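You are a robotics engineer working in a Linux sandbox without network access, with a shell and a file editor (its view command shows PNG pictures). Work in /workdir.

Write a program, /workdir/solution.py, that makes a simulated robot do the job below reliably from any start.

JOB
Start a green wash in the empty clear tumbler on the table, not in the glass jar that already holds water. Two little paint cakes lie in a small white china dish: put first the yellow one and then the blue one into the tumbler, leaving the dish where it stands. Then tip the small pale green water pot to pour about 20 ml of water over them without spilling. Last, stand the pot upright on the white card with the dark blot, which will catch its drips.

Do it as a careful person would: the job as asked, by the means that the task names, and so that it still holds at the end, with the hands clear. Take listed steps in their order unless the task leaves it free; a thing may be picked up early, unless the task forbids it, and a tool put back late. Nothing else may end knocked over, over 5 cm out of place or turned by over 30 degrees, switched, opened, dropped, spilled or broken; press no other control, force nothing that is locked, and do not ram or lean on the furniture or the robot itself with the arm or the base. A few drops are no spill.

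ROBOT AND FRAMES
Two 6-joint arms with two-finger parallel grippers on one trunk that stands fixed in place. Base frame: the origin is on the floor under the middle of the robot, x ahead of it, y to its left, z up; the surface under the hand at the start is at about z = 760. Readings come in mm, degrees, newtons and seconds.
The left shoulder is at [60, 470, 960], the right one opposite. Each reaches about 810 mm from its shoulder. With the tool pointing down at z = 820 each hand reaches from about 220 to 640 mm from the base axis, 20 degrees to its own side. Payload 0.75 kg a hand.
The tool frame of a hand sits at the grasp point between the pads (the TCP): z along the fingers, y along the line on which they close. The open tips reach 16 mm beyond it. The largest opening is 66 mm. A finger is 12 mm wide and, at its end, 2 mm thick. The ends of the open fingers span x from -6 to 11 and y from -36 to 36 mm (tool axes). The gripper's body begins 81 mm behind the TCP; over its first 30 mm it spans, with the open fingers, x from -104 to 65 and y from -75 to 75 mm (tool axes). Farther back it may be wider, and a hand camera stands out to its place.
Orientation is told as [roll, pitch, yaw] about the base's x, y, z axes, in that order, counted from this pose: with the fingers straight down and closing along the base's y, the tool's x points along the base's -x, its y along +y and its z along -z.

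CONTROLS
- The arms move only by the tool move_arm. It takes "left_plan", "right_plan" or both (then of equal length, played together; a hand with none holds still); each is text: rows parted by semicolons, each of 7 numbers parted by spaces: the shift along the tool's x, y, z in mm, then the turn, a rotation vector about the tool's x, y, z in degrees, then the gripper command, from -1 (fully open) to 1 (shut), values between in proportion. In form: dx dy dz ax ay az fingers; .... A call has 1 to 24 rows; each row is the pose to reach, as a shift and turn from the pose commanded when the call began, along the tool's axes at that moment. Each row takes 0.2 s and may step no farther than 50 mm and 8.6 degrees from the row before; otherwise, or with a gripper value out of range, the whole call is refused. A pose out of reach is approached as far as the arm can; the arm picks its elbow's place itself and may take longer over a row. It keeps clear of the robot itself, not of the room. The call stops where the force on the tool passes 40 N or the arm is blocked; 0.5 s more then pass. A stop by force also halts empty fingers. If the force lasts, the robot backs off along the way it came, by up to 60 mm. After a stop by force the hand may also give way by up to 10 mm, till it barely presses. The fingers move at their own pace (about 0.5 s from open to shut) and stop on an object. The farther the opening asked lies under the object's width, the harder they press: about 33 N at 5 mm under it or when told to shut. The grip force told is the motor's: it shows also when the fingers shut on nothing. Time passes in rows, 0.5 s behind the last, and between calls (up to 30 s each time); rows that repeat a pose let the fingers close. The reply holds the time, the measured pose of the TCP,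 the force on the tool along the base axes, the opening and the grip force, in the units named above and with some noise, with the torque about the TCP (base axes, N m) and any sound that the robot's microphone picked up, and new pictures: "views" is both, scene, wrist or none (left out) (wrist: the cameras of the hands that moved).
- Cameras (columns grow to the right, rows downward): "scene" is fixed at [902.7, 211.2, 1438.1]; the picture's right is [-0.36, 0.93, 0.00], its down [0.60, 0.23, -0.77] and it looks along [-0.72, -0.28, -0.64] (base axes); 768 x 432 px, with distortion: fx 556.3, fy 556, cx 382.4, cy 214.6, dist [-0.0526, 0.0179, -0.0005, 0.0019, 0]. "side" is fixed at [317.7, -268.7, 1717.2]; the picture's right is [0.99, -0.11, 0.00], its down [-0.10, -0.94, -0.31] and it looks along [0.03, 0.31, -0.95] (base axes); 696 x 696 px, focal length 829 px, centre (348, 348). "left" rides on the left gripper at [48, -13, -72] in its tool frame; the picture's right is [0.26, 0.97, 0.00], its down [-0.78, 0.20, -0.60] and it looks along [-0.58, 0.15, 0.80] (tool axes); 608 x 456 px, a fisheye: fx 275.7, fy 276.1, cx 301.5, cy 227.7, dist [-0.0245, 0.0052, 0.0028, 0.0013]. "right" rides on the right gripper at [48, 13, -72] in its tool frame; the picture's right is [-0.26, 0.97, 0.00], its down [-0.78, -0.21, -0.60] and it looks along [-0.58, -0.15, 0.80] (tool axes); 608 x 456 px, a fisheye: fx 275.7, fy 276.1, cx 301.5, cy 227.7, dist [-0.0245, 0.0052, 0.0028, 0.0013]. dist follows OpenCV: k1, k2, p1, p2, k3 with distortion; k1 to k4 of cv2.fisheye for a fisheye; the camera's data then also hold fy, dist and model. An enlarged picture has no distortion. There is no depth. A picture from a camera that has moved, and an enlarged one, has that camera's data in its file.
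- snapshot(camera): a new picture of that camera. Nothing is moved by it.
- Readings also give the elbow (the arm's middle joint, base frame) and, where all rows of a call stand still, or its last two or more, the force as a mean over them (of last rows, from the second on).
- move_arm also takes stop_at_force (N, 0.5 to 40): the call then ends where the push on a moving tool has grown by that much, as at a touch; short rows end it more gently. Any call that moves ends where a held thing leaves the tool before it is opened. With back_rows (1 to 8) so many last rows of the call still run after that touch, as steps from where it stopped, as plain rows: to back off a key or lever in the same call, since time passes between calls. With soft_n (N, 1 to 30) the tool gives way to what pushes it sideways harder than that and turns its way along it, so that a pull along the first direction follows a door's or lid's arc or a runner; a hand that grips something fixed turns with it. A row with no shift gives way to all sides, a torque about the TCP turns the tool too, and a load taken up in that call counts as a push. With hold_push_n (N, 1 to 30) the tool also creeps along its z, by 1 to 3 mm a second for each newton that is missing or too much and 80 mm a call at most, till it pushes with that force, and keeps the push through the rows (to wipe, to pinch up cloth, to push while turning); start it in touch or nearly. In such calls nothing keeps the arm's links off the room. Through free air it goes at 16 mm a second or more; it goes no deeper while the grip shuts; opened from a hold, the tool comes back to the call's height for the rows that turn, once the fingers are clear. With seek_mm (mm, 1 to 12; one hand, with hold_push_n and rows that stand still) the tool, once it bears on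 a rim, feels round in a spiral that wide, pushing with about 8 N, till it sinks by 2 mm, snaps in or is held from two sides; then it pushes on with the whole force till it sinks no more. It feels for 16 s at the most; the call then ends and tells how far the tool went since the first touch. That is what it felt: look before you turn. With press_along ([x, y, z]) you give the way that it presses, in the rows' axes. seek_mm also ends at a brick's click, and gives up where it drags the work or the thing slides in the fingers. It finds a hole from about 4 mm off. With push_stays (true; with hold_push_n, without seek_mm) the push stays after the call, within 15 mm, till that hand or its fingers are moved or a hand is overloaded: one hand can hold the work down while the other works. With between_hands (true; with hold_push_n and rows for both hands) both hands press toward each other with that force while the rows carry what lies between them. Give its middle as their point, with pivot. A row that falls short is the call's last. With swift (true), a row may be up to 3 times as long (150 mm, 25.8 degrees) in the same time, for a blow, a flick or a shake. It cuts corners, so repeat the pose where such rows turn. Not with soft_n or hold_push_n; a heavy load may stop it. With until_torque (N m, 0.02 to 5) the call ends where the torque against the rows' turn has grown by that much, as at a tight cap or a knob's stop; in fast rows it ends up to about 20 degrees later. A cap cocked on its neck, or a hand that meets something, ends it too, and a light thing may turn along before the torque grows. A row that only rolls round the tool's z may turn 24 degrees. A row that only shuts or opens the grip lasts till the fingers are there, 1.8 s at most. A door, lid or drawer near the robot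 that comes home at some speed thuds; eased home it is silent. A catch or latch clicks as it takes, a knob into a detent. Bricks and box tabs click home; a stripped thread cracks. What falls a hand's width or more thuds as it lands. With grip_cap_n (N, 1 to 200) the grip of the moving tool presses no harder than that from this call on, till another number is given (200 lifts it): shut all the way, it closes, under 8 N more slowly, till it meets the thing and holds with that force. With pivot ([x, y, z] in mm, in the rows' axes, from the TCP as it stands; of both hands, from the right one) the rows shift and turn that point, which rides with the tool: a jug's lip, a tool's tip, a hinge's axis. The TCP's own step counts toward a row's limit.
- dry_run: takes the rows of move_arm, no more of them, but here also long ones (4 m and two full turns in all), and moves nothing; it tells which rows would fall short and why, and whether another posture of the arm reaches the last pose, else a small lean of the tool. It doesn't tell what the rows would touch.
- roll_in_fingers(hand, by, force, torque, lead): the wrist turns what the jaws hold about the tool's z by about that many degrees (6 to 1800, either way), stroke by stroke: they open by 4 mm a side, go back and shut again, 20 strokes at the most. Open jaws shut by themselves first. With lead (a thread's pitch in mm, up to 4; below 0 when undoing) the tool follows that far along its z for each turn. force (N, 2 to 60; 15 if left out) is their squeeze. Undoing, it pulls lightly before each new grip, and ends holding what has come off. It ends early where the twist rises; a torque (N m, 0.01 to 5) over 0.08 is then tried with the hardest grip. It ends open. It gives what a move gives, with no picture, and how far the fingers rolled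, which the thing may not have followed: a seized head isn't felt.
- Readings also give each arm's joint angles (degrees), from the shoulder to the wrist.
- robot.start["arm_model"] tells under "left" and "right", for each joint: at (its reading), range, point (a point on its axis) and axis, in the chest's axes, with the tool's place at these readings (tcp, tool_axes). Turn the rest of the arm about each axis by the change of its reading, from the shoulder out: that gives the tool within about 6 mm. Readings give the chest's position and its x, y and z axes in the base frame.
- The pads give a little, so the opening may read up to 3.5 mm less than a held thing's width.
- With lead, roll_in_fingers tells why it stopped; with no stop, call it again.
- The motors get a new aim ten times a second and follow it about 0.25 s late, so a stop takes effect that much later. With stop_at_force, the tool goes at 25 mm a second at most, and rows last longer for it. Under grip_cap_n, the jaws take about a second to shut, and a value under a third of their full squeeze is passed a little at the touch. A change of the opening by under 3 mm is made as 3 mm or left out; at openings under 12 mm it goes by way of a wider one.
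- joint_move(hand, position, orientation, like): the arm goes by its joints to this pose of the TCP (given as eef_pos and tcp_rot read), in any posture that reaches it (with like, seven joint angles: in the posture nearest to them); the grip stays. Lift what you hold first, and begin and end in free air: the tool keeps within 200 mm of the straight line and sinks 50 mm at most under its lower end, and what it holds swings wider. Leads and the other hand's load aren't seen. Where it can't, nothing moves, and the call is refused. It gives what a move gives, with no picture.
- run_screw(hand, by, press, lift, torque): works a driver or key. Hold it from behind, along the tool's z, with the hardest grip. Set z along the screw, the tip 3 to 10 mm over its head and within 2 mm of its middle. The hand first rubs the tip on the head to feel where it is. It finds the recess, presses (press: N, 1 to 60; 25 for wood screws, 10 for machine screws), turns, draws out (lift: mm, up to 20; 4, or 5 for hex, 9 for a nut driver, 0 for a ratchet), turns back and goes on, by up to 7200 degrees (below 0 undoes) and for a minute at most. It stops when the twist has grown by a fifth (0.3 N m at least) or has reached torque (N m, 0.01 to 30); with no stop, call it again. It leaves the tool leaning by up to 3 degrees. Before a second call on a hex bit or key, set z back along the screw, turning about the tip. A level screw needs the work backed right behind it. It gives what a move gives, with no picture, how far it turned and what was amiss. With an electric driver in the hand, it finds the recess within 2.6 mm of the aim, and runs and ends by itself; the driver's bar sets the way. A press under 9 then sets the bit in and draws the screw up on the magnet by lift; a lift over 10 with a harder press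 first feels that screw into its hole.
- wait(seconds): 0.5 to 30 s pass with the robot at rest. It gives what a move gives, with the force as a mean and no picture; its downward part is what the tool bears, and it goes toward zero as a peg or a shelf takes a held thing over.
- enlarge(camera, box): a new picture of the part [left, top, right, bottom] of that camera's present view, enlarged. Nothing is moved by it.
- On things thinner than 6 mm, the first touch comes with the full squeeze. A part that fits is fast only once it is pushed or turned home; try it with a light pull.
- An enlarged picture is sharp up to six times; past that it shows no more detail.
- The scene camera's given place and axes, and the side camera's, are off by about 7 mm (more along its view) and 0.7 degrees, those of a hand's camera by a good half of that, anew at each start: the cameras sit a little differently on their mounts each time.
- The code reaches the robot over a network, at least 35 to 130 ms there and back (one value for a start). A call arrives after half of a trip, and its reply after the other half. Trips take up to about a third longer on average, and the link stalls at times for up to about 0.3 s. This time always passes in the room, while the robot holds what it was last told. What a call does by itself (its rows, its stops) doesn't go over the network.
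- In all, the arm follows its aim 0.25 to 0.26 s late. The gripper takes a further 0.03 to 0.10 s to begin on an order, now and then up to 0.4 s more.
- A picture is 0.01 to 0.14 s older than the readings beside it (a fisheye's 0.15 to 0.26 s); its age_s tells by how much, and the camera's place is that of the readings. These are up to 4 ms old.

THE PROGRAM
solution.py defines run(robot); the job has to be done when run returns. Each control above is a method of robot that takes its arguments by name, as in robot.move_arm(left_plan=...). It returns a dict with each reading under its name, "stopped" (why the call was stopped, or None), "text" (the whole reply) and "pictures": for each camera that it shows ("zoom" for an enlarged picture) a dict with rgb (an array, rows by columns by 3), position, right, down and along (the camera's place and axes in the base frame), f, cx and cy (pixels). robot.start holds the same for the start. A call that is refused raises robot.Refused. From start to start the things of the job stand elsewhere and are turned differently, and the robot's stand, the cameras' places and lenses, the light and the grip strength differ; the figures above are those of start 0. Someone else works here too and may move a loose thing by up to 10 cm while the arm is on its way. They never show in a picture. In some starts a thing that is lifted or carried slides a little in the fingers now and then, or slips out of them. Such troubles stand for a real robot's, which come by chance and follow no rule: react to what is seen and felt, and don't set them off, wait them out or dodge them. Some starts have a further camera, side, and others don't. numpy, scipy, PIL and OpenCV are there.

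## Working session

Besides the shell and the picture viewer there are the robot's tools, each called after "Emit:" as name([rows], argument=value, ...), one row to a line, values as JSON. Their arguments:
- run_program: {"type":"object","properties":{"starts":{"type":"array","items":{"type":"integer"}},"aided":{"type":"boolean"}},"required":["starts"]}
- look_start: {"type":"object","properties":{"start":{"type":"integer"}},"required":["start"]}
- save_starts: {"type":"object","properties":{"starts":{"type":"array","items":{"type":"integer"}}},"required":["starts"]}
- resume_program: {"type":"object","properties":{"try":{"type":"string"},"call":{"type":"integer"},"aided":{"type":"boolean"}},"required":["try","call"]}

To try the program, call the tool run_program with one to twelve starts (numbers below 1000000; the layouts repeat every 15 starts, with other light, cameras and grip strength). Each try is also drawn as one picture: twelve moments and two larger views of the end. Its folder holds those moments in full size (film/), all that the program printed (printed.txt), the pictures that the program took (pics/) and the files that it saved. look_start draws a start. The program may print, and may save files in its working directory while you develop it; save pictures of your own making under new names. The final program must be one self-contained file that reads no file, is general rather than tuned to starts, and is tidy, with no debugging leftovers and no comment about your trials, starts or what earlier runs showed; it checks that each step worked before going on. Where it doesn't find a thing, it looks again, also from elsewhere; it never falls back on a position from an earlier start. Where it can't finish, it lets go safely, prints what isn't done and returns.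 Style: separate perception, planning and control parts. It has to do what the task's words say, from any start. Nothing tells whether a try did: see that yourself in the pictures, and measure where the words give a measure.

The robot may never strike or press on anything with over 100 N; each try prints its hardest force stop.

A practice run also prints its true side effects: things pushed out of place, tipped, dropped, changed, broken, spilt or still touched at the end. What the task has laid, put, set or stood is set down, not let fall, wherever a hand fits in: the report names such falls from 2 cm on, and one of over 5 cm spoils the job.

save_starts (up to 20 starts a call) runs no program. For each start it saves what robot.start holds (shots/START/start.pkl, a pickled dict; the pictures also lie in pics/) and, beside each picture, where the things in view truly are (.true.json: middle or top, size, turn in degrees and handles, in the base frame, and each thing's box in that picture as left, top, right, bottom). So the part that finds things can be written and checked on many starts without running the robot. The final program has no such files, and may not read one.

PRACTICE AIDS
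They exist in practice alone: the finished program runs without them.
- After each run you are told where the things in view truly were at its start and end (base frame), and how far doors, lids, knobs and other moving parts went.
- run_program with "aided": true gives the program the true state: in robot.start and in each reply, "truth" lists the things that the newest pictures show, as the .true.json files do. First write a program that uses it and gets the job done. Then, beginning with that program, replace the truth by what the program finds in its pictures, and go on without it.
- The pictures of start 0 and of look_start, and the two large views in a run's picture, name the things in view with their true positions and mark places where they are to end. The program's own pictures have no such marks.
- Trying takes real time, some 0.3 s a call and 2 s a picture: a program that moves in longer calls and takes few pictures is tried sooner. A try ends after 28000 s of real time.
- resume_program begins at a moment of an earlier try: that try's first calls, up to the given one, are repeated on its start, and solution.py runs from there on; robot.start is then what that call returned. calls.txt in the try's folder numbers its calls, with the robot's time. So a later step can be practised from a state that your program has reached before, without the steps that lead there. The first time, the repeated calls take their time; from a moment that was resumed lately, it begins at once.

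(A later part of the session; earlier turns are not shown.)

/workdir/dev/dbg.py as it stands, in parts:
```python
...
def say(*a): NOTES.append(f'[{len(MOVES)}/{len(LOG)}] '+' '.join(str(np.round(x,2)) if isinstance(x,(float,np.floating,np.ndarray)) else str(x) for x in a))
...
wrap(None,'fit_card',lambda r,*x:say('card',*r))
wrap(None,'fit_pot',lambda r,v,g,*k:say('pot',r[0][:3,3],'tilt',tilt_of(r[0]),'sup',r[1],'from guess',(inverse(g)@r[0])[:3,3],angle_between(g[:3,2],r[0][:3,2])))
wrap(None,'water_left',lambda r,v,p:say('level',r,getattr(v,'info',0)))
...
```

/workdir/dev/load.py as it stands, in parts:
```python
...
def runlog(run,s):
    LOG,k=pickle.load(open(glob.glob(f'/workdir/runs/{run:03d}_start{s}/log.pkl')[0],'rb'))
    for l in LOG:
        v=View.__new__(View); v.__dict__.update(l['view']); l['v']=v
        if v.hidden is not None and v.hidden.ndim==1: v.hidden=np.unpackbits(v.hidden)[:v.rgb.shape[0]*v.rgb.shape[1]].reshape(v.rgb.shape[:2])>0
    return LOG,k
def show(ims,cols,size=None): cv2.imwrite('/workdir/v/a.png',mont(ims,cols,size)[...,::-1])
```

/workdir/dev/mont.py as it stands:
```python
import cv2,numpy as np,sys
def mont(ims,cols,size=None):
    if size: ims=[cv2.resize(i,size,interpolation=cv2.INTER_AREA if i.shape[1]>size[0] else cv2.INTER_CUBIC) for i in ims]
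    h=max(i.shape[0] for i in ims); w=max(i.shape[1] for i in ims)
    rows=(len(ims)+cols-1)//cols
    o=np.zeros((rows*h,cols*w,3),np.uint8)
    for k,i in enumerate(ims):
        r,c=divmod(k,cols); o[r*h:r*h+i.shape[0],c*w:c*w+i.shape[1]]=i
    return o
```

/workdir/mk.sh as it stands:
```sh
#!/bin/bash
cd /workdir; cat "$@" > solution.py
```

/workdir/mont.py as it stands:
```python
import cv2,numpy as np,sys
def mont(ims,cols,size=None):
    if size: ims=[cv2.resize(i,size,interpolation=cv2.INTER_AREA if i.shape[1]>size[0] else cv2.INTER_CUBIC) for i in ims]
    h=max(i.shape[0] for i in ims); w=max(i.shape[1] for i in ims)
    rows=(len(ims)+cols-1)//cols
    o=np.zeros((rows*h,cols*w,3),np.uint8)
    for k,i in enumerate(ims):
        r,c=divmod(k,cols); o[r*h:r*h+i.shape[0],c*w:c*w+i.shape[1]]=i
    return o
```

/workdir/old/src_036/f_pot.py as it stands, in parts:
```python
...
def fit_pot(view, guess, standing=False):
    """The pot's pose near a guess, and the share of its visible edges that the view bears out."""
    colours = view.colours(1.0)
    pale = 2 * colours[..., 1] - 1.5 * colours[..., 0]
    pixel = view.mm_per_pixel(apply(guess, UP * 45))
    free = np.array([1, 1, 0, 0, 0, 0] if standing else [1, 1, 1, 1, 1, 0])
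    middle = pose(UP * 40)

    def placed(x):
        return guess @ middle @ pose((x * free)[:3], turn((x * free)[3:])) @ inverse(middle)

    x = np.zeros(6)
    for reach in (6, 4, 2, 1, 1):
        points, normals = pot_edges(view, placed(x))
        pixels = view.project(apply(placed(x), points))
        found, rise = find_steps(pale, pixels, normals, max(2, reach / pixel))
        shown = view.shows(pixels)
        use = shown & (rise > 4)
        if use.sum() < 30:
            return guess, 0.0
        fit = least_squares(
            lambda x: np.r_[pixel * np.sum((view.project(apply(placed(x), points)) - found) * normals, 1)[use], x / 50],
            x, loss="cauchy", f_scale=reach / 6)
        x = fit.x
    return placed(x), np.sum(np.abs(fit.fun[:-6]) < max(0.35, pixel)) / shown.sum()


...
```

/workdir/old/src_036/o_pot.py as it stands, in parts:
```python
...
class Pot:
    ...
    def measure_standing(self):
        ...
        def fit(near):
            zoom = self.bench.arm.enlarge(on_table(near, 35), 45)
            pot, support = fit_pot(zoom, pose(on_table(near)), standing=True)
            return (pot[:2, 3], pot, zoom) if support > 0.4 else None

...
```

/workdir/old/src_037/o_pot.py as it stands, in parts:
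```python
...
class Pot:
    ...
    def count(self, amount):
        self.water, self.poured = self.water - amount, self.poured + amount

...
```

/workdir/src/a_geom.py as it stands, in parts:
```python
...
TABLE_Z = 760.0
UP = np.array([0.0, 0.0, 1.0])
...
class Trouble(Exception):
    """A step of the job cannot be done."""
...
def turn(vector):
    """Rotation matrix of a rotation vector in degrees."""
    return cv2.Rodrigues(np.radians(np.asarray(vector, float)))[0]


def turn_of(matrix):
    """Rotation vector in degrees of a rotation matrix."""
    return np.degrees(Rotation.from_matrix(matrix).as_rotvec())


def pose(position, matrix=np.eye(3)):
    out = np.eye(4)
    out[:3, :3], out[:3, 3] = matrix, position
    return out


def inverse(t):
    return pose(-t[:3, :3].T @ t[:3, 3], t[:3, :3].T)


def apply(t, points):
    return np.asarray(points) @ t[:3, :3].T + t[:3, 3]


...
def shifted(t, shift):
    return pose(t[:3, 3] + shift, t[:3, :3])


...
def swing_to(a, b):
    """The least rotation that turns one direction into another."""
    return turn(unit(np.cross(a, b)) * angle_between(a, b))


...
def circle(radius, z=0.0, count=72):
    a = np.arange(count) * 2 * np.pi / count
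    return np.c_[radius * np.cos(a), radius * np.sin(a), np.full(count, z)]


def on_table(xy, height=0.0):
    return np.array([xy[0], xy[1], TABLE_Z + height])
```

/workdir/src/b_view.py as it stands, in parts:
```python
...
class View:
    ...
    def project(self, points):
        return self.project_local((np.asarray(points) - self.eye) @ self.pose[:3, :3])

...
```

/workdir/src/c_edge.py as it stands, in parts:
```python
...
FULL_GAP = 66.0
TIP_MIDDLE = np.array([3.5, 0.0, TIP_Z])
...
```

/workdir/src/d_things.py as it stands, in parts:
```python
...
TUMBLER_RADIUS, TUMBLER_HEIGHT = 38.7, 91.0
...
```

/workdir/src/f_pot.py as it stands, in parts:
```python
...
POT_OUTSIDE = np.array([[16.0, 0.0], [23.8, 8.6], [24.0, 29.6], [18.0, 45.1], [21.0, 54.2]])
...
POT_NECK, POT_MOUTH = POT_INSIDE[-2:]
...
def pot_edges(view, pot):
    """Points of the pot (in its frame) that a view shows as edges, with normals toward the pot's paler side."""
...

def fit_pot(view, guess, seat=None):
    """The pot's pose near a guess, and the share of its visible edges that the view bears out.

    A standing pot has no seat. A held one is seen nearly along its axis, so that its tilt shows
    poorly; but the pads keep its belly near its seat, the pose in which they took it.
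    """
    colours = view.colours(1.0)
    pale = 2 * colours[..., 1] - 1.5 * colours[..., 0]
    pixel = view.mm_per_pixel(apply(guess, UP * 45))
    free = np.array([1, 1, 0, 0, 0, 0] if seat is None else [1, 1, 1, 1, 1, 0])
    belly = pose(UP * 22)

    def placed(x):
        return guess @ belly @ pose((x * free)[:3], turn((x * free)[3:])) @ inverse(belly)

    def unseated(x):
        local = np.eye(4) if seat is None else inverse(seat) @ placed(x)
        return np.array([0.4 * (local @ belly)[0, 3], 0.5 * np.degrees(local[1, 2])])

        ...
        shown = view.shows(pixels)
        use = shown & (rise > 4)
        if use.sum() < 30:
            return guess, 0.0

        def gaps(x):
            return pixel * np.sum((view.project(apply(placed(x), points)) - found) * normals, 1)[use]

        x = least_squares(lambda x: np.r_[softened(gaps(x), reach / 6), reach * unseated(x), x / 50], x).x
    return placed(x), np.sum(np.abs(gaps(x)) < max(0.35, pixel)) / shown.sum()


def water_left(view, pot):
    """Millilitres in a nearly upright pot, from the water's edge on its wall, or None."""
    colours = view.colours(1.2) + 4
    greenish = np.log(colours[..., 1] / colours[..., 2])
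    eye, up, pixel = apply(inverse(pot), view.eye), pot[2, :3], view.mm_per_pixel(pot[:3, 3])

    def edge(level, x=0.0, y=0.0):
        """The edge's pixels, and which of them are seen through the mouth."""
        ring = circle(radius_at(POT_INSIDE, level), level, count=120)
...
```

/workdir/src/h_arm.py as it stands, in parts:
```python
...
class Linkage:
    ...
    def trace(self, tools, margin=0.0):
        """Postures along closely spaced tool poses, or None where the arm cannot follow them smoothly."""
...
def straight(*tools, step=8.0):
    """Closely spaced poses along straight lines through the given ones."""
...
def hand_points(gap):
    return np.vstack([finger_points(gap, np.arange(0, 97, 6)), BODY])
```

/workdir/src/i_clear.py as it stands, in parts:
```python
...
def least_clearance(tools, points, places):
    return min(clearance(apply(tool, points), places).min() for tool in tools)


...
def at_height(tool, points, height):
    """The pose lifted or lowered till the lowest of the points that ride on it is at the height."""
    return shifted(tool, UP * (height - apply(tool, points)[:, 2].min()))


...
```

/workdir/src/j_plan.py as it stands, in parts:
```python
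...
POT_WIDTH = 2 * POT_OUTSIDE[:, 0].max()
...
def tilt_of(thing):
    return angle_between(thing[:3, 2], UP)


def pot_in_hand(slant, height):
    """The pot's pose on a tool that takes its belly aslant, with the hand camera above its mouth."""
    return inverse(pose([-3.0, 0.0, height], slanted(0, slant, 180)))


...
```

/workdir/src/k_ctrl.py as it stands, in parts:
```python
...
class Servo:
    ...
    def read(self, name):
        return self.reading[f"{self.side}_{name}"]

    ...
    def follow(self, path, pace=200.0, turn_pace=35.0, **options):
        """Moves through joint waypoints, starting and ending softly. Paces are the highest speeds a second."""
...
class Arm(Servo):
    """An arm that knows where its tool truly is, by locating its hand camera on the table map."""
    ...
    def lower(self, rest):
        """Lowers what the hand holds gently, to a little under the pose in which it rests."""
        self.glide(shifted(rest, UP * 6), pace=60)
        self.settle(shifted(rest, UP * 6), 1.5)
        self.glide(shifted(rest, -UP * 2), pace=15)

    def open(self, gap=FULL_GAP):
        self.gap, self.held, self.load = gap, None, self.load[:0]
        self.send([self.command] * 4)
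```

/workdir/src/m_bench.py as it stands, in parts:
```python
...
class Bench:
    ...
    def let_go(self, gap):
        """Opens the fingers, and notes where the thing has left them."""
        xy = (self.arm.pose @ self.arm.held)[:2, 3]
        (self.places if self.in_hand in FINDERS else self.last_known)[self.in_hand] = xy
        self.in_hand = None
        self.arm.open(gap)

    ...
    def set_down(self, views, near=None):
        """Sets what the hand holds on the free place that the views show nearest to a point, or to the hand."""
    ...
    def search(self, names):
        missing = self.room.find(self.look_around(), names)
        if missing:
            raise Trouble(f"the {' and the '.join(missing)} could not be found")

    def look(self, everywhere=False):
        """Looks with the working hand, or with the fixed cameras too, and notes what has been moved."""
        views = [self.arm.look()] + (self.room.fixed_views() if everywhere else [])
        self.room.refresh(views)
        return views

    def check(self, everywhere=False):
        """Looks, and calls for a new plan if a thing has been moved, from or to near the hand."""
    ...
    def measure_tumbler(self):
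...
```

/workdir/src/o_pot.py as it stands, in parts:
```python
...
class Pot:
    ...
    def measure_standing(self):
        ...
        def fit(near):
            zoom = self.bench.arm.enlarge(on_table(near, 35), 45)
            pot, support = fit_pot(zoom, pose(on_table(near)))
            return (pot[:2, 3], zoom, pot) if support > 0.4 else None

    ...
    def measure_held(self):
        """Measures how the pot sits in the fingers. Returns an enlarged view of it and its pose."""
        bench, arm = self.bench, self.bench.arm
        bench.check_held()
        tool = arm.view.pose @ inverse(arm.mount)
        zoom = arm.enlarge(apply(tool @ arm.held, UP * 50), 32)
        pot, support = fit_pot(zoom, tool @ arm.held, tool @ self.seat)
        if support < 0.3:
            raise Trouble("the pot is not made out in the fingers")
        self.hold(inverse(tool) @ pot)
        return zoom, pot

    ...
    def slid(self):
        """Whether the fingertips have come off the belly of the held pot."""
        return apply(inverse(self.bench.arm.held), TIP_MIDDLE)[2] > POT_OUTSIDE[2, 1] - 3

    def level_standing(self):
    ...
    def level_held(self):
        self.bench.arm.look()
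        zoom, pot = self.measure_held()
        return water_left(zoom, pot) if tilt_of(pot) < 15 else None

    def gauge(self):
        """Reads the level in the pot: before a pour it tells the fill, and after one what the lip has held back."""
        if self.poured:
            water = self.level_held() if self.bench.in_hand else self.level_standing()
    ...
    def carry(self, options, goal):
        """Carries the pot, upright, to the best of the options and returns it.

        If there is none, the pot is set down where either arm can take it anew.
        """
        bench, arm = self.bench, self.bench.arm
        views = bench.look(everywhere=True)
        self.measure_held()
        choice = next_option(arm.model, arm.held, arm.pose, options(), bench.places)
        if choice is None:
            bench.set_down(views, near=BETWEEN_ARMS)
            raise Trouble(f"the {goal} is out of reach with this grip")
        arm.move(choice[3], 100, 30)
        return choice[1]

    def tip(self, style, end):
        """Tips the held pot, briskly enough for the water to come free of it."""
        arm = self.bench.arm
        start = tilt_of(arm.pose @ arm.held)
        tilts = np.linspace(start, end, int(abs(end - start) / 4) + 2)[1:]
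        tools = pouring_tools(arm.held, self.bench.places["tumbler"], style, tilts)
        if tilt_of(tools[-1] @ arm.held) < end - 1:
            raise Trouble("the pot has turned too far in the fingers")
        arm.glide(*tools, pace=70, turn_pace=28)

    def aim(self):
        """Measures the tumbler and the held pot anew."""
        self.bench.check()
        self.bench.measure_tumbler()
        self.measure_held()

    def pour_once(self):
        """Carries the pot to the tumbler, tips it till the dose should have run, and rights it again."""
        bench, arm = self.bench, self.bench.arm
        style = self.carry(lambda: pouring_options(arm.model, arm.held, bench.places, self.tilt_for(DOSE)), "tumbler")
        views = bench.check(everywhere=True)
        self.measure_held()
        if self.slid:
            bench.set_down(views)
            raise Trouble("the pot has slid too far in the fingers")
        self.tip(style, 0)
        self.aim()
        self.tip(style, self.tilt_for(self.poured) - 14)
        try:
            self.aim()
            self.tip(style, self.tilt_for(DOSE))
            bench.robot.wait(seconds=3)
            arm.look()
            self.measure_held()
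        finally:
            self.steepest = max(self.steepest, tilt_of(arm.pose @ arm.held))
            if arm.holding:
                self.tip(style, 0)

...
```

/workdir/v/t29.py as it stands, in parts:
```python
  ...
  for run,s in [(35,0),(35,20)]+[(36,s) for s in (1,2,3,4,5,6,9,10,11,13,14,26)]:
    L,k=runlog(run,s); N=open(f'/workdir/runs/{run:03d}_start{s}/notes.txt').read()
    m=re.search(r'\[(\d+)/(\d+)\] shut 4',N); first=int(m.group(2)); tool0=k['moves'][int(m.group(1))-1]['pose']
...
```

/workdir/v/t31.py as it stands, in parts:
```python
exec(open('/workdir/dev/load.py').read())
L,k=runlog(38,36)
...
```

View /workdir/v/a.png

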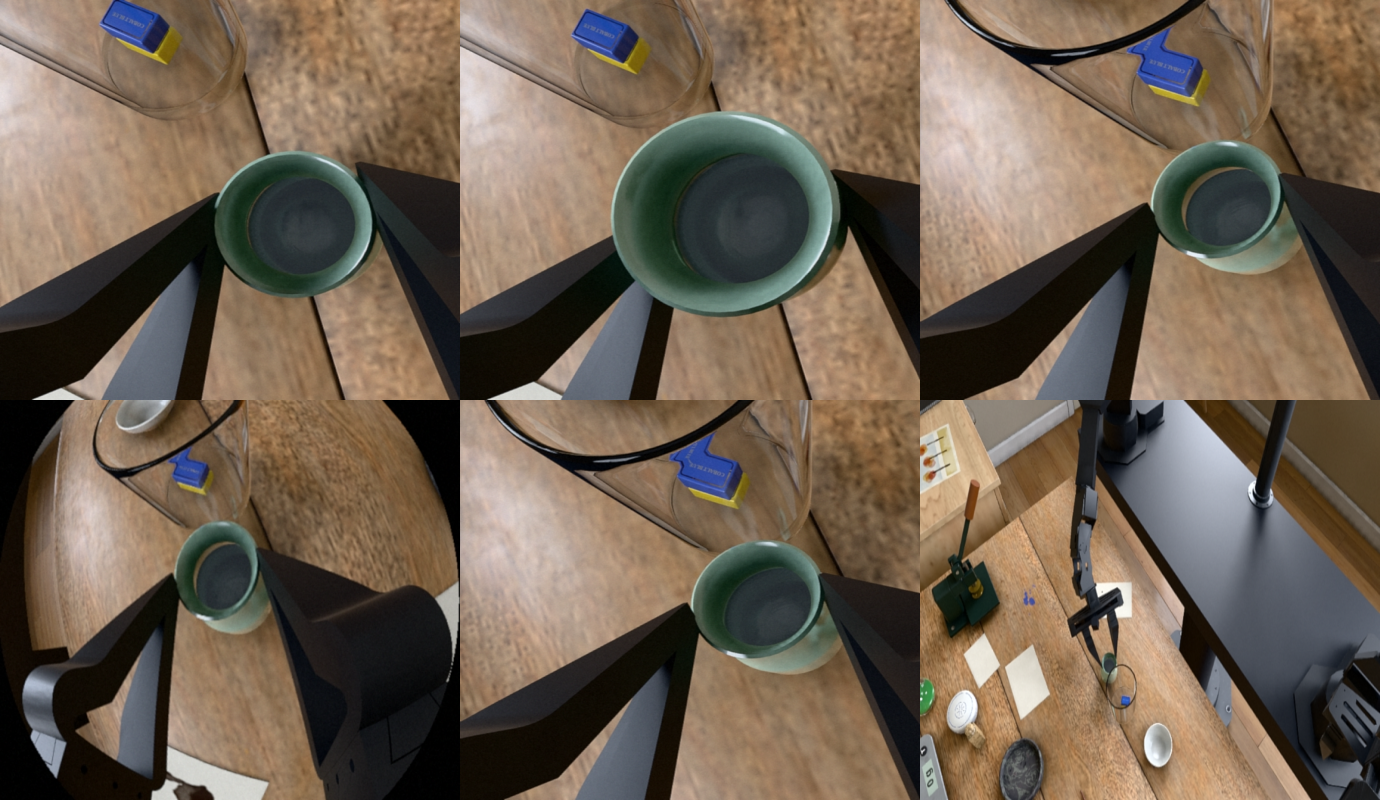

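```bash
cd /workdir && cat > v/t32.py <<'EOF'
exec(open('/workdir/dev/load.py').read())
src=open('/workdir/src/f_pot.py').read()
src=src[src.index('def fit_pot'):src.index('def water_left')].replace('def fit_pot(view, guess, seat=None)','def fit2(view, guess, seat=None,w=1)').replace('reach * unseated(x)','w*reach * unseated(x)')
exec(src)
import re
def cases():
    for run,s,idx in [(38,36,60),(38,36,80),(38,36,84),(38,36,100),(37,18,53),(37,21,None)]:
        L,k=runlog(run,s)
        if idx is None:
            N=open(f'/workdir/runs/{run:03d}_start{s}/notes.txt').read(); idx=int(re.search(r'shut 4.*\n.*\n\[\d+/(\d+)\] pot',N).group(1))-1
        j=max(j for j in range(idx) if L[j]['tag']=='look'); yield run,s,idx,L[idx]['v'],L[j]['tool'],k['moves'][L[j]['n']-1]['gap']
ims=[]
for run,s,idx,z,tool,gap in cases():
    h=pot_in_hand(41,27); print(run,s,idx,gap)
    res=[]
    for drop,t in itertools.product((0,15,30),(-25,0,25)):
        lip=pose(UP*54)
        g=tool@h@pose(-UP*drop)@lip@pose(np.zeros(3),turn([0,t,0]))@inverse(lip)
        p,sup=fit2(z,g,tool@h,0.0); res.append((sup,p))
        print('   ',drop,t,round(sup,2),p[:3,3],round(tilt_of(p),1),'tips in pot',apply(inverse(p)@tool,TIP_MIDDLE),'tilt',turn_of(swing_to(UP,(inverse(tool@h)@p)[:3,2]))[:2])
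    p=max(res,key=lambda r:r[0])[1]; im=z.rgb.copy()
    for q in z.project(apply(p,pot_edges(z,p)[0])): cv2.circle(im,tuple(np.round(q).astype(int)),1,(255,0,0),-1)
    ims.append(im)
show(ims,3,(460,460))
EOF
python3 v/t32.py
```

```text
38 36 60 38.6
    0 -25 0.81 [493.12 -28.34 769.18] 2.2 tips in pot [11.98  0.09 44.83] tilt [-1.15 -1.86]
    0 0 0.72 [477.   -30.59 770.23] 20.4 tips in pot [11.91  1.28 47.15] tilt [20.19  2.47]
    0 25 0.89 [492.58 -28.88 769.19] 1.3 tips in pot [11.99  0.02 44.95] tilt [-0.51 -1.14]
    15 -25 0.28 [510.6  -15.43 787.04] 27.7 tips in pot [ 4.99  6.57 31.56] tilt [-21.61 -17.38]
    15 0 0.88 [492.68 -28.84 769.21] 1.4 tips in pot [11.99  0.05 44.92] tilt [-0.62 -1.21]
    15 25 0.61 [480.4  -29.69 771.46] 15.0 tips in pot [12.29  0.58 44.6 ] tilt [14.99  0.6 ]
    30 -25 0.87 [492.66 -28.81 769.22] 1.4 tips in pot [12.    0.07 44.9 ] tilt [-0.61 -1.25]
    30 0 0.88 [492.56 -28.85 769.23] 1.3 tips in pot [12.    0.05 44.9 ] tilt [-0.49 -1.18]
    30 25 0.56 [480.37 -29.67 771.53] 15.1 tips in pot [12.29  0.59 44.53] tilt [15.05  0.58]
38 36 80 39.6
    0 -25 0.11 [432.8   33.8  814.84] 45.5 tips in pot [-13.6   -9.76  19.12] tilt [ 22.45 -39.71]
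    0 0 0.93 [447.38   2.58 763.47] 10.2 tips in pot [-0.39 -0.23 53.82] tilt [-5.41  8.61]
    0 25 0.93 [447.37   2.56 763.47] 10.2 tips in pot [-0.39 -0.21 53.82] tilt [-5.4   8.62]
    15 -25 0.63 [439.27  27.94 770.15] 29.4 tips in pot [ 6.49  3.73 49.  ] tilt [ 13.97 -25.93]
    15 0 0.52 [433.69  22.06 765.9 ] 20.7 tips in pot [ 2.61  2.8  52.67] tilt [ 16.48 -12.71]
    15 25 0.92 [447.39   2.52 763.37] 10.4 tips in pot [-0.5  -0.33 53.92] tilt [-5.54  8.76]
    30 -25 0.6 [439.24  28.03 770.17] 29.5 tips in pot [ 6.52  3.74 49.01] tilt [ 14.04 -26.05]
    30 0 0.93 [447.39   2.56 763.46] 10.3 tips in pot [-0.4  -0.24 53.83] tilt [-5.44  8.62]
    30 25 0.24 [453.29 -25.69 769.55] 39.8 tips in pot [-1.05  0.21 60.33] tilt [-16.11  36.27]
38 36 84 39.6
    0 -25 0.24 [436.76  17.05 800.83] 17.8 tips in pot [-0.95 -3.86 18.5 ] tilt [ 14.63 -10.23]
    0 0 0.93 [447.71   3.04 764.05] 10.1 tips in pot [-0.13 -0.26 54.1 ] tilt [-5.4   8.57]
    0 25 0.95 [447.63   3.03 764.  ] 10.1 tips in pot [-0.15 -0.26 54.15] tilt [-5.31  8.61]
    15 -25 0.62 [439.55  28.28 770.55] 29.3 tips in pot [ 6.91  3.81 49.26] tilt [ 14.01 -25.76]
    15 0 0.93 [447.63   2.99 764.03] 10.2 tips in pot [-0.15 -0.25 54.13] tilt [-5.31  8.66]
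    15 25 0.79 [447.75   2.75 763.48] 11.2 tips in pot [-0.78 -0.8  54.7 ] tilt [-6.02  9.43]
    30 -25 0.6 [439.66  28.34 770.59] 29.4 tips in pot [ 6.92  3.79 49.23] tilt [ 13.89 -25.89]
    30 0 0.93 [447.62   2.99 764.04] 10.2 tips in pot [-0.14 -0.25 54.12] tilt [-5.29  8.66]
    30 25 0.0 [438.33 -20.69 775.13] 24.9 tips in pot [12.05  0.   52.14] tilt [-0. 25.]
38 36 100 39.6
    0 -25 0.13 [462.87  25.8  815.06] 35.1 tips in pot [-13.41  11.82  15.38] tilt [-17.14 -30.44]
    0 0 0.91 [444.84   6.29 763.11] 5.6 tips in pot [-0.36  0.51 54.9 ] tilt [-0.83  5.62]
    0 25 0.95 [448.04   3.   764.56] 10.3 tips in pot [-0.54 -0.01 53.99] tilt [-5.43  8.73]
    15 -25 0.53 [442.69  26.29 765.61] 19.7 tips in pot [ 3.13  1.77 54.14] tilt [  6.82 -18.48]
    15 0 0.5 [434.47  22.59 767.08] 20.7 tips in pot [ 2.53  2.97 52.7 ] tilt [ 16.33 -12.72]
    15 25 0.33 [455.53  -7.23 776.95] 23.6 tips in pot [ 4.42  0.34 46.02] tilt [-17.85  15.46]
    30 -25 0.42 [440.46  30.22 767.61] 32.1 tips in pot [ 9.13  5.07 52.69] tilt [ 14.12 -28.78]
    30 0 0.96 [448.04   2.98 764.59] 10.3 tips in pot [-0.55 -0.04 53.96] tilt [-5.45  8.76]
    30 25 0.34 [455.37  -8.25 777.78] 24.2 tips in pot [ 4.67  0.87 45.64] tilt [-17.43  16.75]
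37 18 53 40.0
    0 -25 0.85 [441.34 159.07 763.44] 2.8 tips in pot [ 6.58 -0.46 51.18] tilt [2.54 0.27]
    0 0 0.54 [429.17 167.18 761.78] 14.3 tips in pot [ 5.69 -1.96 53.51] tilt [-14.02  -4.13]
    0 25 0.85 [441.34 159.31 763.43] 2.6 tips in pot [ 6.57 -0.36 51.2 ] tilt [2.29 0.45]
    15 -25 0.68 [421.26 165.8  767.33] 26.6 tips in pot [ 9.06 -2.69 48.68] tilt [-21.24 -16.61]
    15 0 0.85 [441.23 159.21 763.5 ] 2.6 tips in pot [ 6.61 -0.41 51.1 ] tilt [2.32 0.24]
    15 25 0.83 [440.79 159.61 763.5 ] 1.8 tips in pot [ 6.66 -0.47 51.06] tilt [1.55 0.06]
    30 -25 0.5 [426.75 151.43 761.68] 17.8 tips in pot [ 7.22  1.02 53.11] tilt [  1.27 -17.89]
    30 0 0.85 [441.22 159.34 763.51] 2.5 tips in pot [ 6.61 -0.42 51.1 ] tilt [2.18 0.31]
    30 25 0.72 [439.26 161.36 763.58] 1.3 tips in pot [ 6.68 -0.98 50.89] tilt [-1.54 -0.19]
37 21 63 38.1
    0 -25 0.3 [513.21 -10.58 792.42] 37.9 tips in pot [-1.23 11.36 28.1 ] tilt [-25.59 -28.08]
    0 0 0.94 [490.41 -30.01 768.81] 1.3 tips in pot [ 9.79  1.56 40.93] tilt [ 1.04 -0.48]
    0 25 0.87 [490.1  -30.06 768.87] 1.6 tips in pot [ 9.78  1.57 40.88] tilt [ 1.42 -0.38]
    15 -25 0.95 [490.48 -29.92 768.82] 1.2 tips in pot [ 9.8   1.52 40.89] tilt [ 0.96 -0.61]
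    15 0 0.95 [490.48 -29.97 768.82] 1.2 tips in pot [ 9.8   1.56 40.91] tilt [ 0.95 -0.56]
    15 25 0.94 [490.52 -29.99 768.81] 1.1 tips in pot [ 9.79  1.6  40.92] tilt [ 0.9  -0.52]
    30 -25 0.63 [484.   -11.26 771.5 ] 27.5 tips in pot [ 8.37  0.82 39.06] tilt [ 11.98 -24.78]
    30 0 0.94 [490.52 -29.94 768.82] 1.2 tips in pot [ 9.8   1.57 40.9 ] tilt [ 0.91 -0.6 ]
    30 25 0.94 [490.57 -29.98 768.82] 1.1 tips in pot [ 9.79  1.59 40.91] tilt [ 0.83 -0.54]
```

View /workdir/v/a.png

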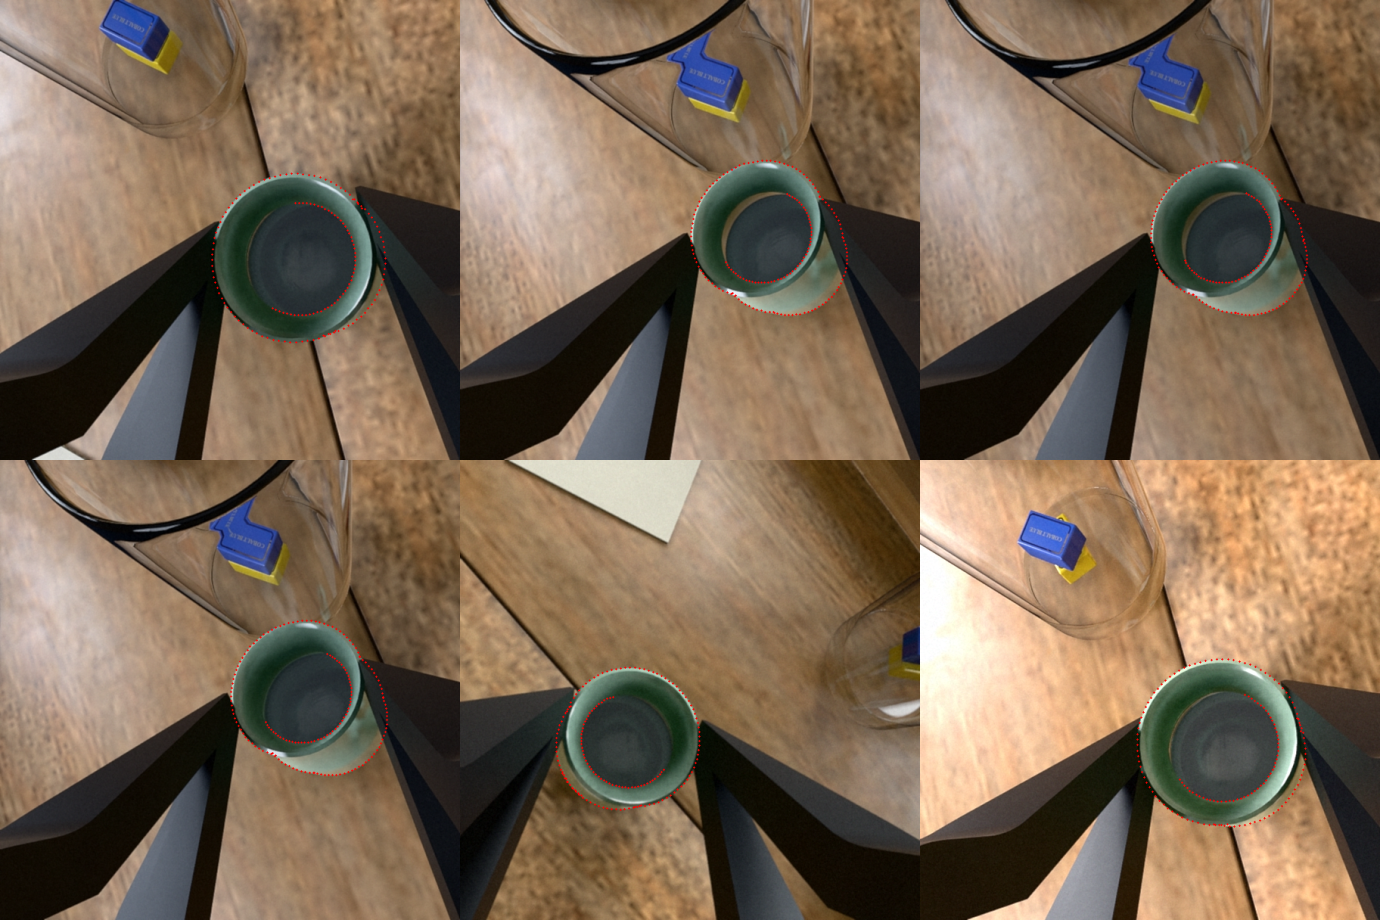

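```bash
cd /workdir && cp -r src old/src_038 && python3 - <<'EOF'
def edit(f):
    global s,F
    F=f; s=open(f).read()
def rep(a,b):
    global s
    assert s.count(a)==1,a; s=s.replace(a,b); open(F,'w').write(s)
edit('src/f_pot.py')
rep('''def fit_pot(view, guess, seat=None):
    """The pot's pose near a guess, and the share of its visible edges that the view bears out.

    A standing pot has no seat. A held one is seen nearly along its axis, so that its tilt shows
    poorly; but the pads keep its belly near its seat, the pose in which they took it.
    """''','''def fit_pot(view, guess, standing=False, seat=None):
    """The pot's pose near a guess, and the share of its visible edges that the view bears out.

    A held pot is seen nearly along its axis, so that its tilt shows poorly; but pads that
    hold its belly keep it near its seat, the pose in which they took it.
    """''')
rep("[1, 1, 0, 0, 0, 0] if seat is None else","[1, 1, 0, 0, 0, 0] if standing else")
rep('''def water_left(''','''def fit_slid_pot(view, seat):
    """The same for a pot that may have slid from its seat, as far as to hang by its lip."""
    lip = pose(UP * POT_MOUTH[1])
    guesses = [seat @ lip @ pose(-UP * drop, turn([0, swing, 0])) @ inverse(lip)
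               for drop in (10, 20, 32) for swing in (-20, 0, 20)]
    return max((fit_pot(view, guess) for guess in guesses), key=lambda fit: fit[1])


def water_left(''')
edit('src/o_pot.py')
rep("fit_pot(zoom, pose(on_table(near)))","fit_pot(zoom, pose(on_table(near)), standing=True)")
rep('''        pot, support = fit_pot(zoom, tool @ arm.held, tool @ self.seat)
''','''        pot, support = fit_pot(zoom, tool @ arm.held, seat=tool @ self.seat)
        if self.slid or support < 0.4:
            pot, support = max((pot, support), fit_slid_pot(zoom, tool @ self.seat), key=lambda fit: fit[1])
''')
rep('''        return apply(inverse(self.bench.arm.held), TIP_MIDDLE)[2] > POT_OUTSIDE[2, 1] - 3
''','''        arm = self.bench.arm
        return arm.read("finger_gap") < POT_WIDTH - 5.5 or apply(inverse(arm.held), TIP_MIDDLE)[2] > POT_OUTSIDE[2, 1] - 3

    def check_grip(self, views):
        """Measures the held pot. One that has slid is set down, right where it is if there is room."""
        bench, arm = self.bench, self.bench.arm
        _, pot = self.measure_held()
        if not self.slid:
            return
        rest = at_height(arm.pose, arm.load, TABLE_Z)
        way = straight(shifted(rest, UP * 10), shifted(rest, UP * TUMBLER_HEIGHT))
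        if (tilt_of(pot) < 15 and arm.model.trace(way) is not None
                and least_clearance(way, np.vstack([hand_points(FULL_GAP), arm.load]), bench.places) > 7):
            arm.lower(rest)
            bench.let_go(FULL_GAP)
        else:
            bench.set_down(views)
        raise Trouble("the pot has slid too far in the fingers")
''')
rep('''        arm.look()
        self.measure_held()
        if self.slid:
            arm.lower(at_height(arm.pose, arm.load, TABLE_Z))
            bench.let_go(FULL_GAP)
            raise Trouble("the pot has slid too far in the fingers")
''','')
rep('''        views = bench.look(everywhere=True)
        self.measure_held()
        choice''','''        views = bench.look(everywhere=True)
        self.check_grip(views)
        choice''')
rep('''        views = bench.check(everywhere=True)
        self.measure_held()
        if self.slid:
            bench.set_down(views)
            raise Trouble("the pot has slid too far in the fingers")
''','''        self.check_grip(bench.check(everywhere=True))
''')
rep('''        self.bench.measure_tumbler()
        self.measure_held()
''','''        self.bench.measure_tumbler()
        self.measure_held()
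        if self.slid:
            raise Trouble("the pot has slid too far in the fingers")
''')
edit('dev/dbg.py')
rep("lambda r,v,g,*k:say('pot'","lambda r,v,g,**k:say('pot'")
EOF
cat > v/t33.py <<'EOF'
exec(open('/workdir/dev/load.py').read())
import re
# independent re-measure of the water: the standing pot at the end
run=int(sys.argv[1])
for d in sorted(glob.glob(f'/workdir/runs/{run:03d}_start*')):
    s=int(d.split('start')[-1]); L,k=runlog(run,s); N=open(d+'/notes.txt').read()
    m=re.findall(r'POURED ([\d.]+) fill ([\d.]+)',N)
    if not m: print(s,'no pour'); continue
    m=m[-1]; p=re.findall(r'\[\d+/(\d+)\] pot \[ *([-\d.]+) +([-\d.]+) +760\. *\] tilt 0.0',N)[-1]
    z=L[int(p[0])-1]['v']; pot,sup=fit_pot(z,pose(on_table([float(p[1]),float(p[2])],1.3)),standing=True)
    w=water_left(z,pot); gaps=[x['gap'] for x in k['moves'] if x['gap']>35 and x['gap']<50 and x['stage'] in('pour','put_on_card')]
    print(s,'program',m[0],'| standing',w and round(float(m[1])-w,1),'sup',round(sup,2),'| gap',min(gaps),max(gaps),'| maxF',max(np.linalg.norm(x['F']) for x in k['moves']).round())
EOF
python3 v/t33.py 38
```

```text
30 program 20.44 | standing 19.9 sup 0.86 | gap 46.0 46.2 | maxF 35.0
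31 program 20.39 | standing 20.2 sup 0.78 | gap 45.5 45.5 | maxF 29.0
32 program 21.3 | standing 20.9 sup 0.84 | gap 46.0 46.0 | maxF 26.0
33 program 20.93 | standing 20.3 sup 0.81 | gap 46.1 46.7 | maxF 22.0
34 program 20.51 | standing 20.3 sup 0.84 | gap 46.0 46.1 | maxF 35.0
35 program 20.34 | standing 20.3 sup 0.75 | gap 46.7 46.7 | maxF 38.0
36 program 20.63 | standing 20.5 sup 0.83 | gap 38.4 46.8 | maxF 37.0
37 program 20.42 | standing 20.8 sup 0.74 | gap 46.2 46.4 | maxF 38.0
38 program 20.82 | standing 20.6 sup 0.84 | gap 46.4 46.4 | maxF 33.0
39 program 20.66 | standing 20.2 sup 0.7 | gap 46.1 46.3 | maxF 35.0
40 program 21.19 | standing 20.9 sup 0.75 | gap 45.9 45.9 | maxF 35.0
41 program 21.09 | standing 20.8 sup 0.66 | gap 45.9 46.2 | maxF 36.0
```

```bash
cd /workdir && cat > v/t34.py <<'EOF'
exec(open('/workdir/dev/load.py').read())
out=[]
for d in sorted(glob.glob('/workdir/runs/03[678]_start*')):
    k=pickle.load(open(d+'/log.pkl','rb'))[1]
    for i,m in enumerate(k['moves']):
        out.append((np.linalg.norm(m['F']),d[-11:],i+1,m['stage'],m['side'],np.round(apply(m['pose'],TIP_MIDDLE)),np.round(m['after']),m['F'],m['gap'],m['stopped']))
out.sort(key=lambda x:-x[0])
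for o in out[:28]: print(round(o[0]),*o[1:])
print([o for o in out if o[-1]])
EOF
python3 v/t34.py
```

```text
39 /036_start5 62 <lambda> left [493.   5. 863.] [-46.  54.  40.  -0.  71.   3.] [26.9, -28.1, -0.8] 20.6 None
38 038_start37 89 <lambda> left [484.  51. 879.] [-45.  51.  41.   3.  81.   2.] [26.2, -27.4, 1.1] 65.7 None
38 038_start35 90 <lambda> left [495.   3. 876.] [-47.  52.  41.   0.  70.   3.] [25.9, -27.2, 1.1] 65.5 None
37 /036_start5 65 <lambda> left [495.   2. 879.] [-46.  51.  43.  -1.  69.   4.] [26.3, -26.6, 1.1] 65.9 None
37 037_start22 82 <lambda> left [481.  55. 871.] [-45.  52.  41.   3.  81.   1.] [26.7, -26.1, 0.3] 7.0 None
37 /036_start5 96 <lambda> left [494.   2. 878.] [-47.  51.  43.  -0.  69.   3.] [25.8, -26.9, 0.9] 65.9 None
37 038_start36 114 pour right [457. -61. 880.] [46. 52. 38. -0. 90. -2.] [-25.1, -26.3, -4.9] 65.6 None
37 037_start22 52 <lambda> left [483.  53. 862.] [-45.  53.  41.   3.  81.   1.] [26.0, -25.7, 0.1] 14.8 None
36 038_start37 80 <lambda> left [483.  52. 860.] [-45.  53.  41.   3.  80.   2.] [25.7, -25.7, -0.8] 14.7 None
36 037_start22 61 <lambda> left [486.  52. 881.] [-45.  52.  39.   3.  82.   2.] [24.9, -26.1, 1.9] 65.9 None
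36 037_start26 58 <lambda> left [484.   3. 865.] [-47.  52.  43.  -4.  69.  -3.] [25.2, -25.4, 0.2] 14.7 None
36 038_start41 53 <lambda> left [485.   1. 864.] [-46.  51.  44.  -4.  68.  -3.] [24.7, -25.5, 0.8] 14.8 None
35 036_start11 91 <lambda> left [483.   4. 869.] [-46.  55.  36.  -4.  75.  -3.] [23.7, -26.4, 0.3] 20.8 None
35 038_start30 88 <lambda> left [482.  -4. 863.] [-49.  55.  36.   2.  73.   1.] [23.0, -26.7, -0.8] 20.7 None
35 038_start39 31 <lambda> left [525. 100. 769.] [ -36.   63.   39.   -5.   77. -119.] [28.1, -20.4, -5.9] 14.6 None
35 036_start26 89 <lambda> left [485.   4. 866.] [-46.  51.  43.  -4.  69.  -3.] [24.7, -25.0, 0.6] 14.7 None
35 038_start39 32 <lambda> left [525. 100. 770.] [ -36.   62.   40.   -5.   76. -119.] [27.9, -20.5, -5.9] 14.6 None
35 038_start34 55 <lambda> left [535.  84. 863.] [-40.  56.  34.   3.  81.  -1.] [27.2, -22.2, 0.7] 14.8 None
35 036_start10 63 <lambda> left [406.   8. 880.] [-53.  48.  45.  -1.  82.   0.] [21.3, -27.7, 2.5] 66.0 None
35 037_start24 86 <lambda> left [397. -11. 862.] [-55.  52.  41.  -0.  83.   3.] [20.0, -28.7, -0.3] 14.9 None
35 036_start26 97 <lambda> left [488.   2. 879.] [-46.  49.  46.  -3.  66.  -4.] [24.2, -25.1, 0.4] 65.9 None
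35 038_start40 59 <lambda> left [406.  10. 884.] [-53.  53.  35.  -1.  90.   0.] [21.2, -27.6, 1.8] 65.5 None
35 038_start40 89 <lambda> left [406.  10. 882.] [-53.  48.  46.  -1.  81.   0.] [21.7, -27.1, 2.6] 65.5 None
35 038_start41 94 <lambda> left [488.  -1. 879.] [-46.  50.  45.  -4.  67.  -4.] [24.3, -24.9, 0.4] 65.9 None
35 037_start28 62 <lambda> left [473.  68. 881.] [-44.  50.  43.   0.  85.   2.] [25.1, -23.9, 2.1] 65.6 None
35 036_start13 90 <lambda> left [471.  68. 883.] [-44.  50.  43.   0.  85.   2.] [25.0, -23.9, 2.1] 66.0 None
35 037_start19 69 <lambda> left [536.  81. 878.] [-40.  49.  46.   3.  71.  -2.] [26.0, -22.9, -0.3] 65.5 None
35 038_start35 53 <lambda> left [505.  -7. 815.] [-47.  63.  32.   0.  70.   3.] [-23.0, 25.9, -0.4] 14.6 None
[]
```

```bash
cd /workdir && grep -l STOP runs/*/notes.txt | head; grep -h STOP runs/*/notes.txt | cut -c1-200 | head -20; grep -rh -i "force" runs/00[1-9]*/printed.txt 2>/dev/null | cut -c1-200 | sort | uniq -c | sort -rn | head -5; python3 - <<'EOF'
exec(open('/workdir/dev/load.py').read())
k=pickle.load(open('/workdir/runs/036_start5/log.pkl','rb'))[1]
for m in k['moves'][59:66]: print(m['before'].round(0),m['after'].round(0),m['F'],round(m['t']-m['t0'],1))
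print(k['moves'][61]['text'])
EOF
```

```text
runs/016_start0/notes.txt
[174/95] STOP stopped in row 9 (right hand): the held thing left the tool; the commanded pose is now the measured one
      1 right_wrist_force: [3.9, 5.8, 4.2]
      1 right_mean force: [2.75, 4.3, 3.75]
      1 right_gripper_force: 26.3
      1 left_wrist_force: [-3.3, 5.3, -4.5]
      1 left_mean force: [-3.98, 5.86, -5.7]
[-46.  59.  36.  -0.  69.   4.] [-46.  62.  33.  -1.  69.   4.] [-23.1, 24.2, 0.6] 1.6
[-46.  62.  33.  -1.  69.   4.] [-46.  62.  33.  -1.  70.   4.] [-20.9, 23.9, 0.9] 1.6
[-46.  62.  33.  -1.  70.   4.] [-46.  54.  40.  -0.  71.   3.] [26.9, -28.1, -0.8] 2.3
[-46.  54.  40.  -0.  71.   3.] [-46.  54.  37.  -1.  75.   3.] [0.2, 0.5, -9.3] 1.2
[-46.  54.  37.  -1.  75.   3.] [-46.  54.  36.  -1.  75.   3.] [12.9, -13.4, -2.2] 2.3
[-46.  54.  36.  -1.  75.   3.] [-46.  51.  43.  -1.  69.   4.] [26.3, -26.6, 1.1] 1.2
[-46.  51.  43.  -1.  69.   4.] [-46.  51.  43.  -1.  68.   4.] [11.1, -12.1, -0.3] 1.1
clock: 181.1
left_eef_pos: [492.2, 14.1, 877.3]
left_tcp_rot: [0.5, -14.9, -49.8]
left_wrist_force: [26.9, -28.1, -0.8]
left_ft_torque: [0.25, 0.34, 0.0]
left_finger_gap: 20.6
left_gripper_force: 0.0
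left_joint angles: [46.4, 53.8, 0.0, 39.8, 0.4, 71.5, -3.5]
left_elbow: [251.0, 269.0, 1089.0]
right_eef_pos: [261.3, -479.7, 1062.4]
right_tcp_rot: [-0.1, -0.3, -2.9]
right_wrist_force: [0.2, -0.3, -0.5]
right_ft_torque: [0.01, -0.01, -0.02]
right_finger_gap: 65.9
right_gripper_force: 0.1
right_joint angles: [-2.6, -30.1, 0.0, 117.7, -0.1, 92.2, 0.3]
right_elbow: [-39.0, -465.2, 1249.1]
left joints allow a turn about the tool's z of: [170.0, -170.0]
chest position: [0.1, -0.2, 960.0]
chest axes: [[1.0, 0.0, 0.0], [0.0, 1.0, 0.0], [0.0, 0.0, 1.0]]
```

```bash
cd /workdir && cat > dev/f1.py <<'EOF'

def run(robot):
    arm=Arm(robot,'left'); np.set_printoptions(suppress=True,precision=1)
    arm.follow([np.array([-46,30,60,0,60,0.])])
    for lo,hi in (((-46,50,27,0,55,0),(-46,46,33,0,55,0)),((-46,56,22,0,50,0),(-46,52,28,0,50,0)),((-46,58,18,0,45,0),(-46,55,23,0,45,0))):
        for q in (lo,hi):
            ok=arm.follow([np.array(q,float)],60,20); print(q,ok,arm.joints,arm.read('wrist_force'),arm.reading['stopped'],arm.pose[:3,3])
EOF
./mk.sh src/*.py dev/f1.py
```

```text
(no output)
```

Emit:
run_program(starts=[5])

```text
start 5: the program ran to its end; ended at 15 s after 7 calls; force stops 0; side effects: none; picture: runs/039_start5/film.png
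truly, at the start (base frame, mm): lemon yellow cake middle [420.0, 201.0, 768.0], turned -90.0 degrees; spare rinsing glass middle [493.0, 3.0, 806.0], turned -166.0 degrees; cobalt blue cake middle [431.0, 190.0, 776.0], turned -92.0 degrees; celadon water pot middle [488.0, -94.0, 787.0], turned -113.0 degrees; blotted card middle [371.0, -165.0, 761.0], turned -111.0 degrees; china tinting dish middle [425.0, 200.0, 772.0], turned -90.0 degrees
truly, at the end (base frame, mm): lemon yellow cake middle [420.0, 201.0, 768.0], turned -90.0 degrees; spare rinsing glass middle [493.0, 3.0, 806.0], turned -166.0 degrees; cobalt blue cake middle [431.0, 190.0, 776.0], turned -92.0 degrees; celadon water pot middle [488.0, -94.0, 787.0], turned -113.0 degrees; blotted card middle [371.0, -165.0, 761.0], turned -111.0 degrees; trial card middle [624.0, -135.0, 761.0], turned -94.0 degrees; slate inkstone middle [709.0, 15.0, 770.0], turned -90.0 degrees; soapstone seal middle [779.0, -110.0, 794.0], turned -82.0 degrees; seal paste lid middle [794.0, -180.0, 783.0], turned -90.0 degrees; embosser lever middle [617.0, -410.0, 969.0], turned to -0.0 degrees (shut 0.0, open 50.0); pot of red seal paste middle [794.0, -180.0, 772.0], turned -90.0 degrees; gilt ink stick middle [674.0, 153.0, 764.0], turned -90.0 degrees; small presentation card middle [714.0, -260.0, 761.0], turned -84.0 degrees; right ribbon tab middle [678.0, 166.0, 763.0], turned to -1.0 degrees (shut 0.0, open 50.0); china tinting dish middle [425.0, 200.0, 772.0], turned -90.0 degrees; brown pencil stub middle [596.0, 233.0, 762.0], turned -92.0 degrees
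truly, parts that move: right ribbon tab turns from 0 (shut) to 50 (open) degrees: -1 at the start, -1 to -1 on the way, -1 at the end; embosser lever turns from 0 (shut) to 50 (open) degrees: -0 at the start, -0 to -0 on the way, -0 at the end
(-46, 50, 27, 0, 55, 0) True [-46.1  49.8  27.6  -0.   54.7  -0. ] [-10.4, 9.6, -0.6] None [ 551.3  -40.7 1039. ]
(-46, 46, 33, 0, 55, 0) True [-45.8  45.9  34.3  -0.2  54.5   0.2] [26.1, -27.3, 6.0] None [ 543.8  -28.7 1036.3]
(-46, 56, 22, 0, 50, 0) True [-46.1  56.3  20.8   0.3  50.4  -0.1] [2.0, -2.3, 6.9] None [ 569.5  -58.  1023.2]
(-46, 52, 28, 0, 50, 0) True [-46.   52.5  29.7  -0.2  49.2   0.1] [1.7, -1.3, -8.5] None [ 561.1  -49.  1004.2]
(-46, 58, 18, 0, 45, 0) True [-46.   56.4  20.9  -0.2  42.7   0.1] [3.2, -2.8, 5.4] None [ 579.6  -68.9 1041.8]
(-46, 55, 23, 0, 45, 0) True [-46.   55.2  23.9  -0.2  44.8   0.1] [-0.7, 1.5, -7.1] None [ 574.7  -63.  1027.4]
```

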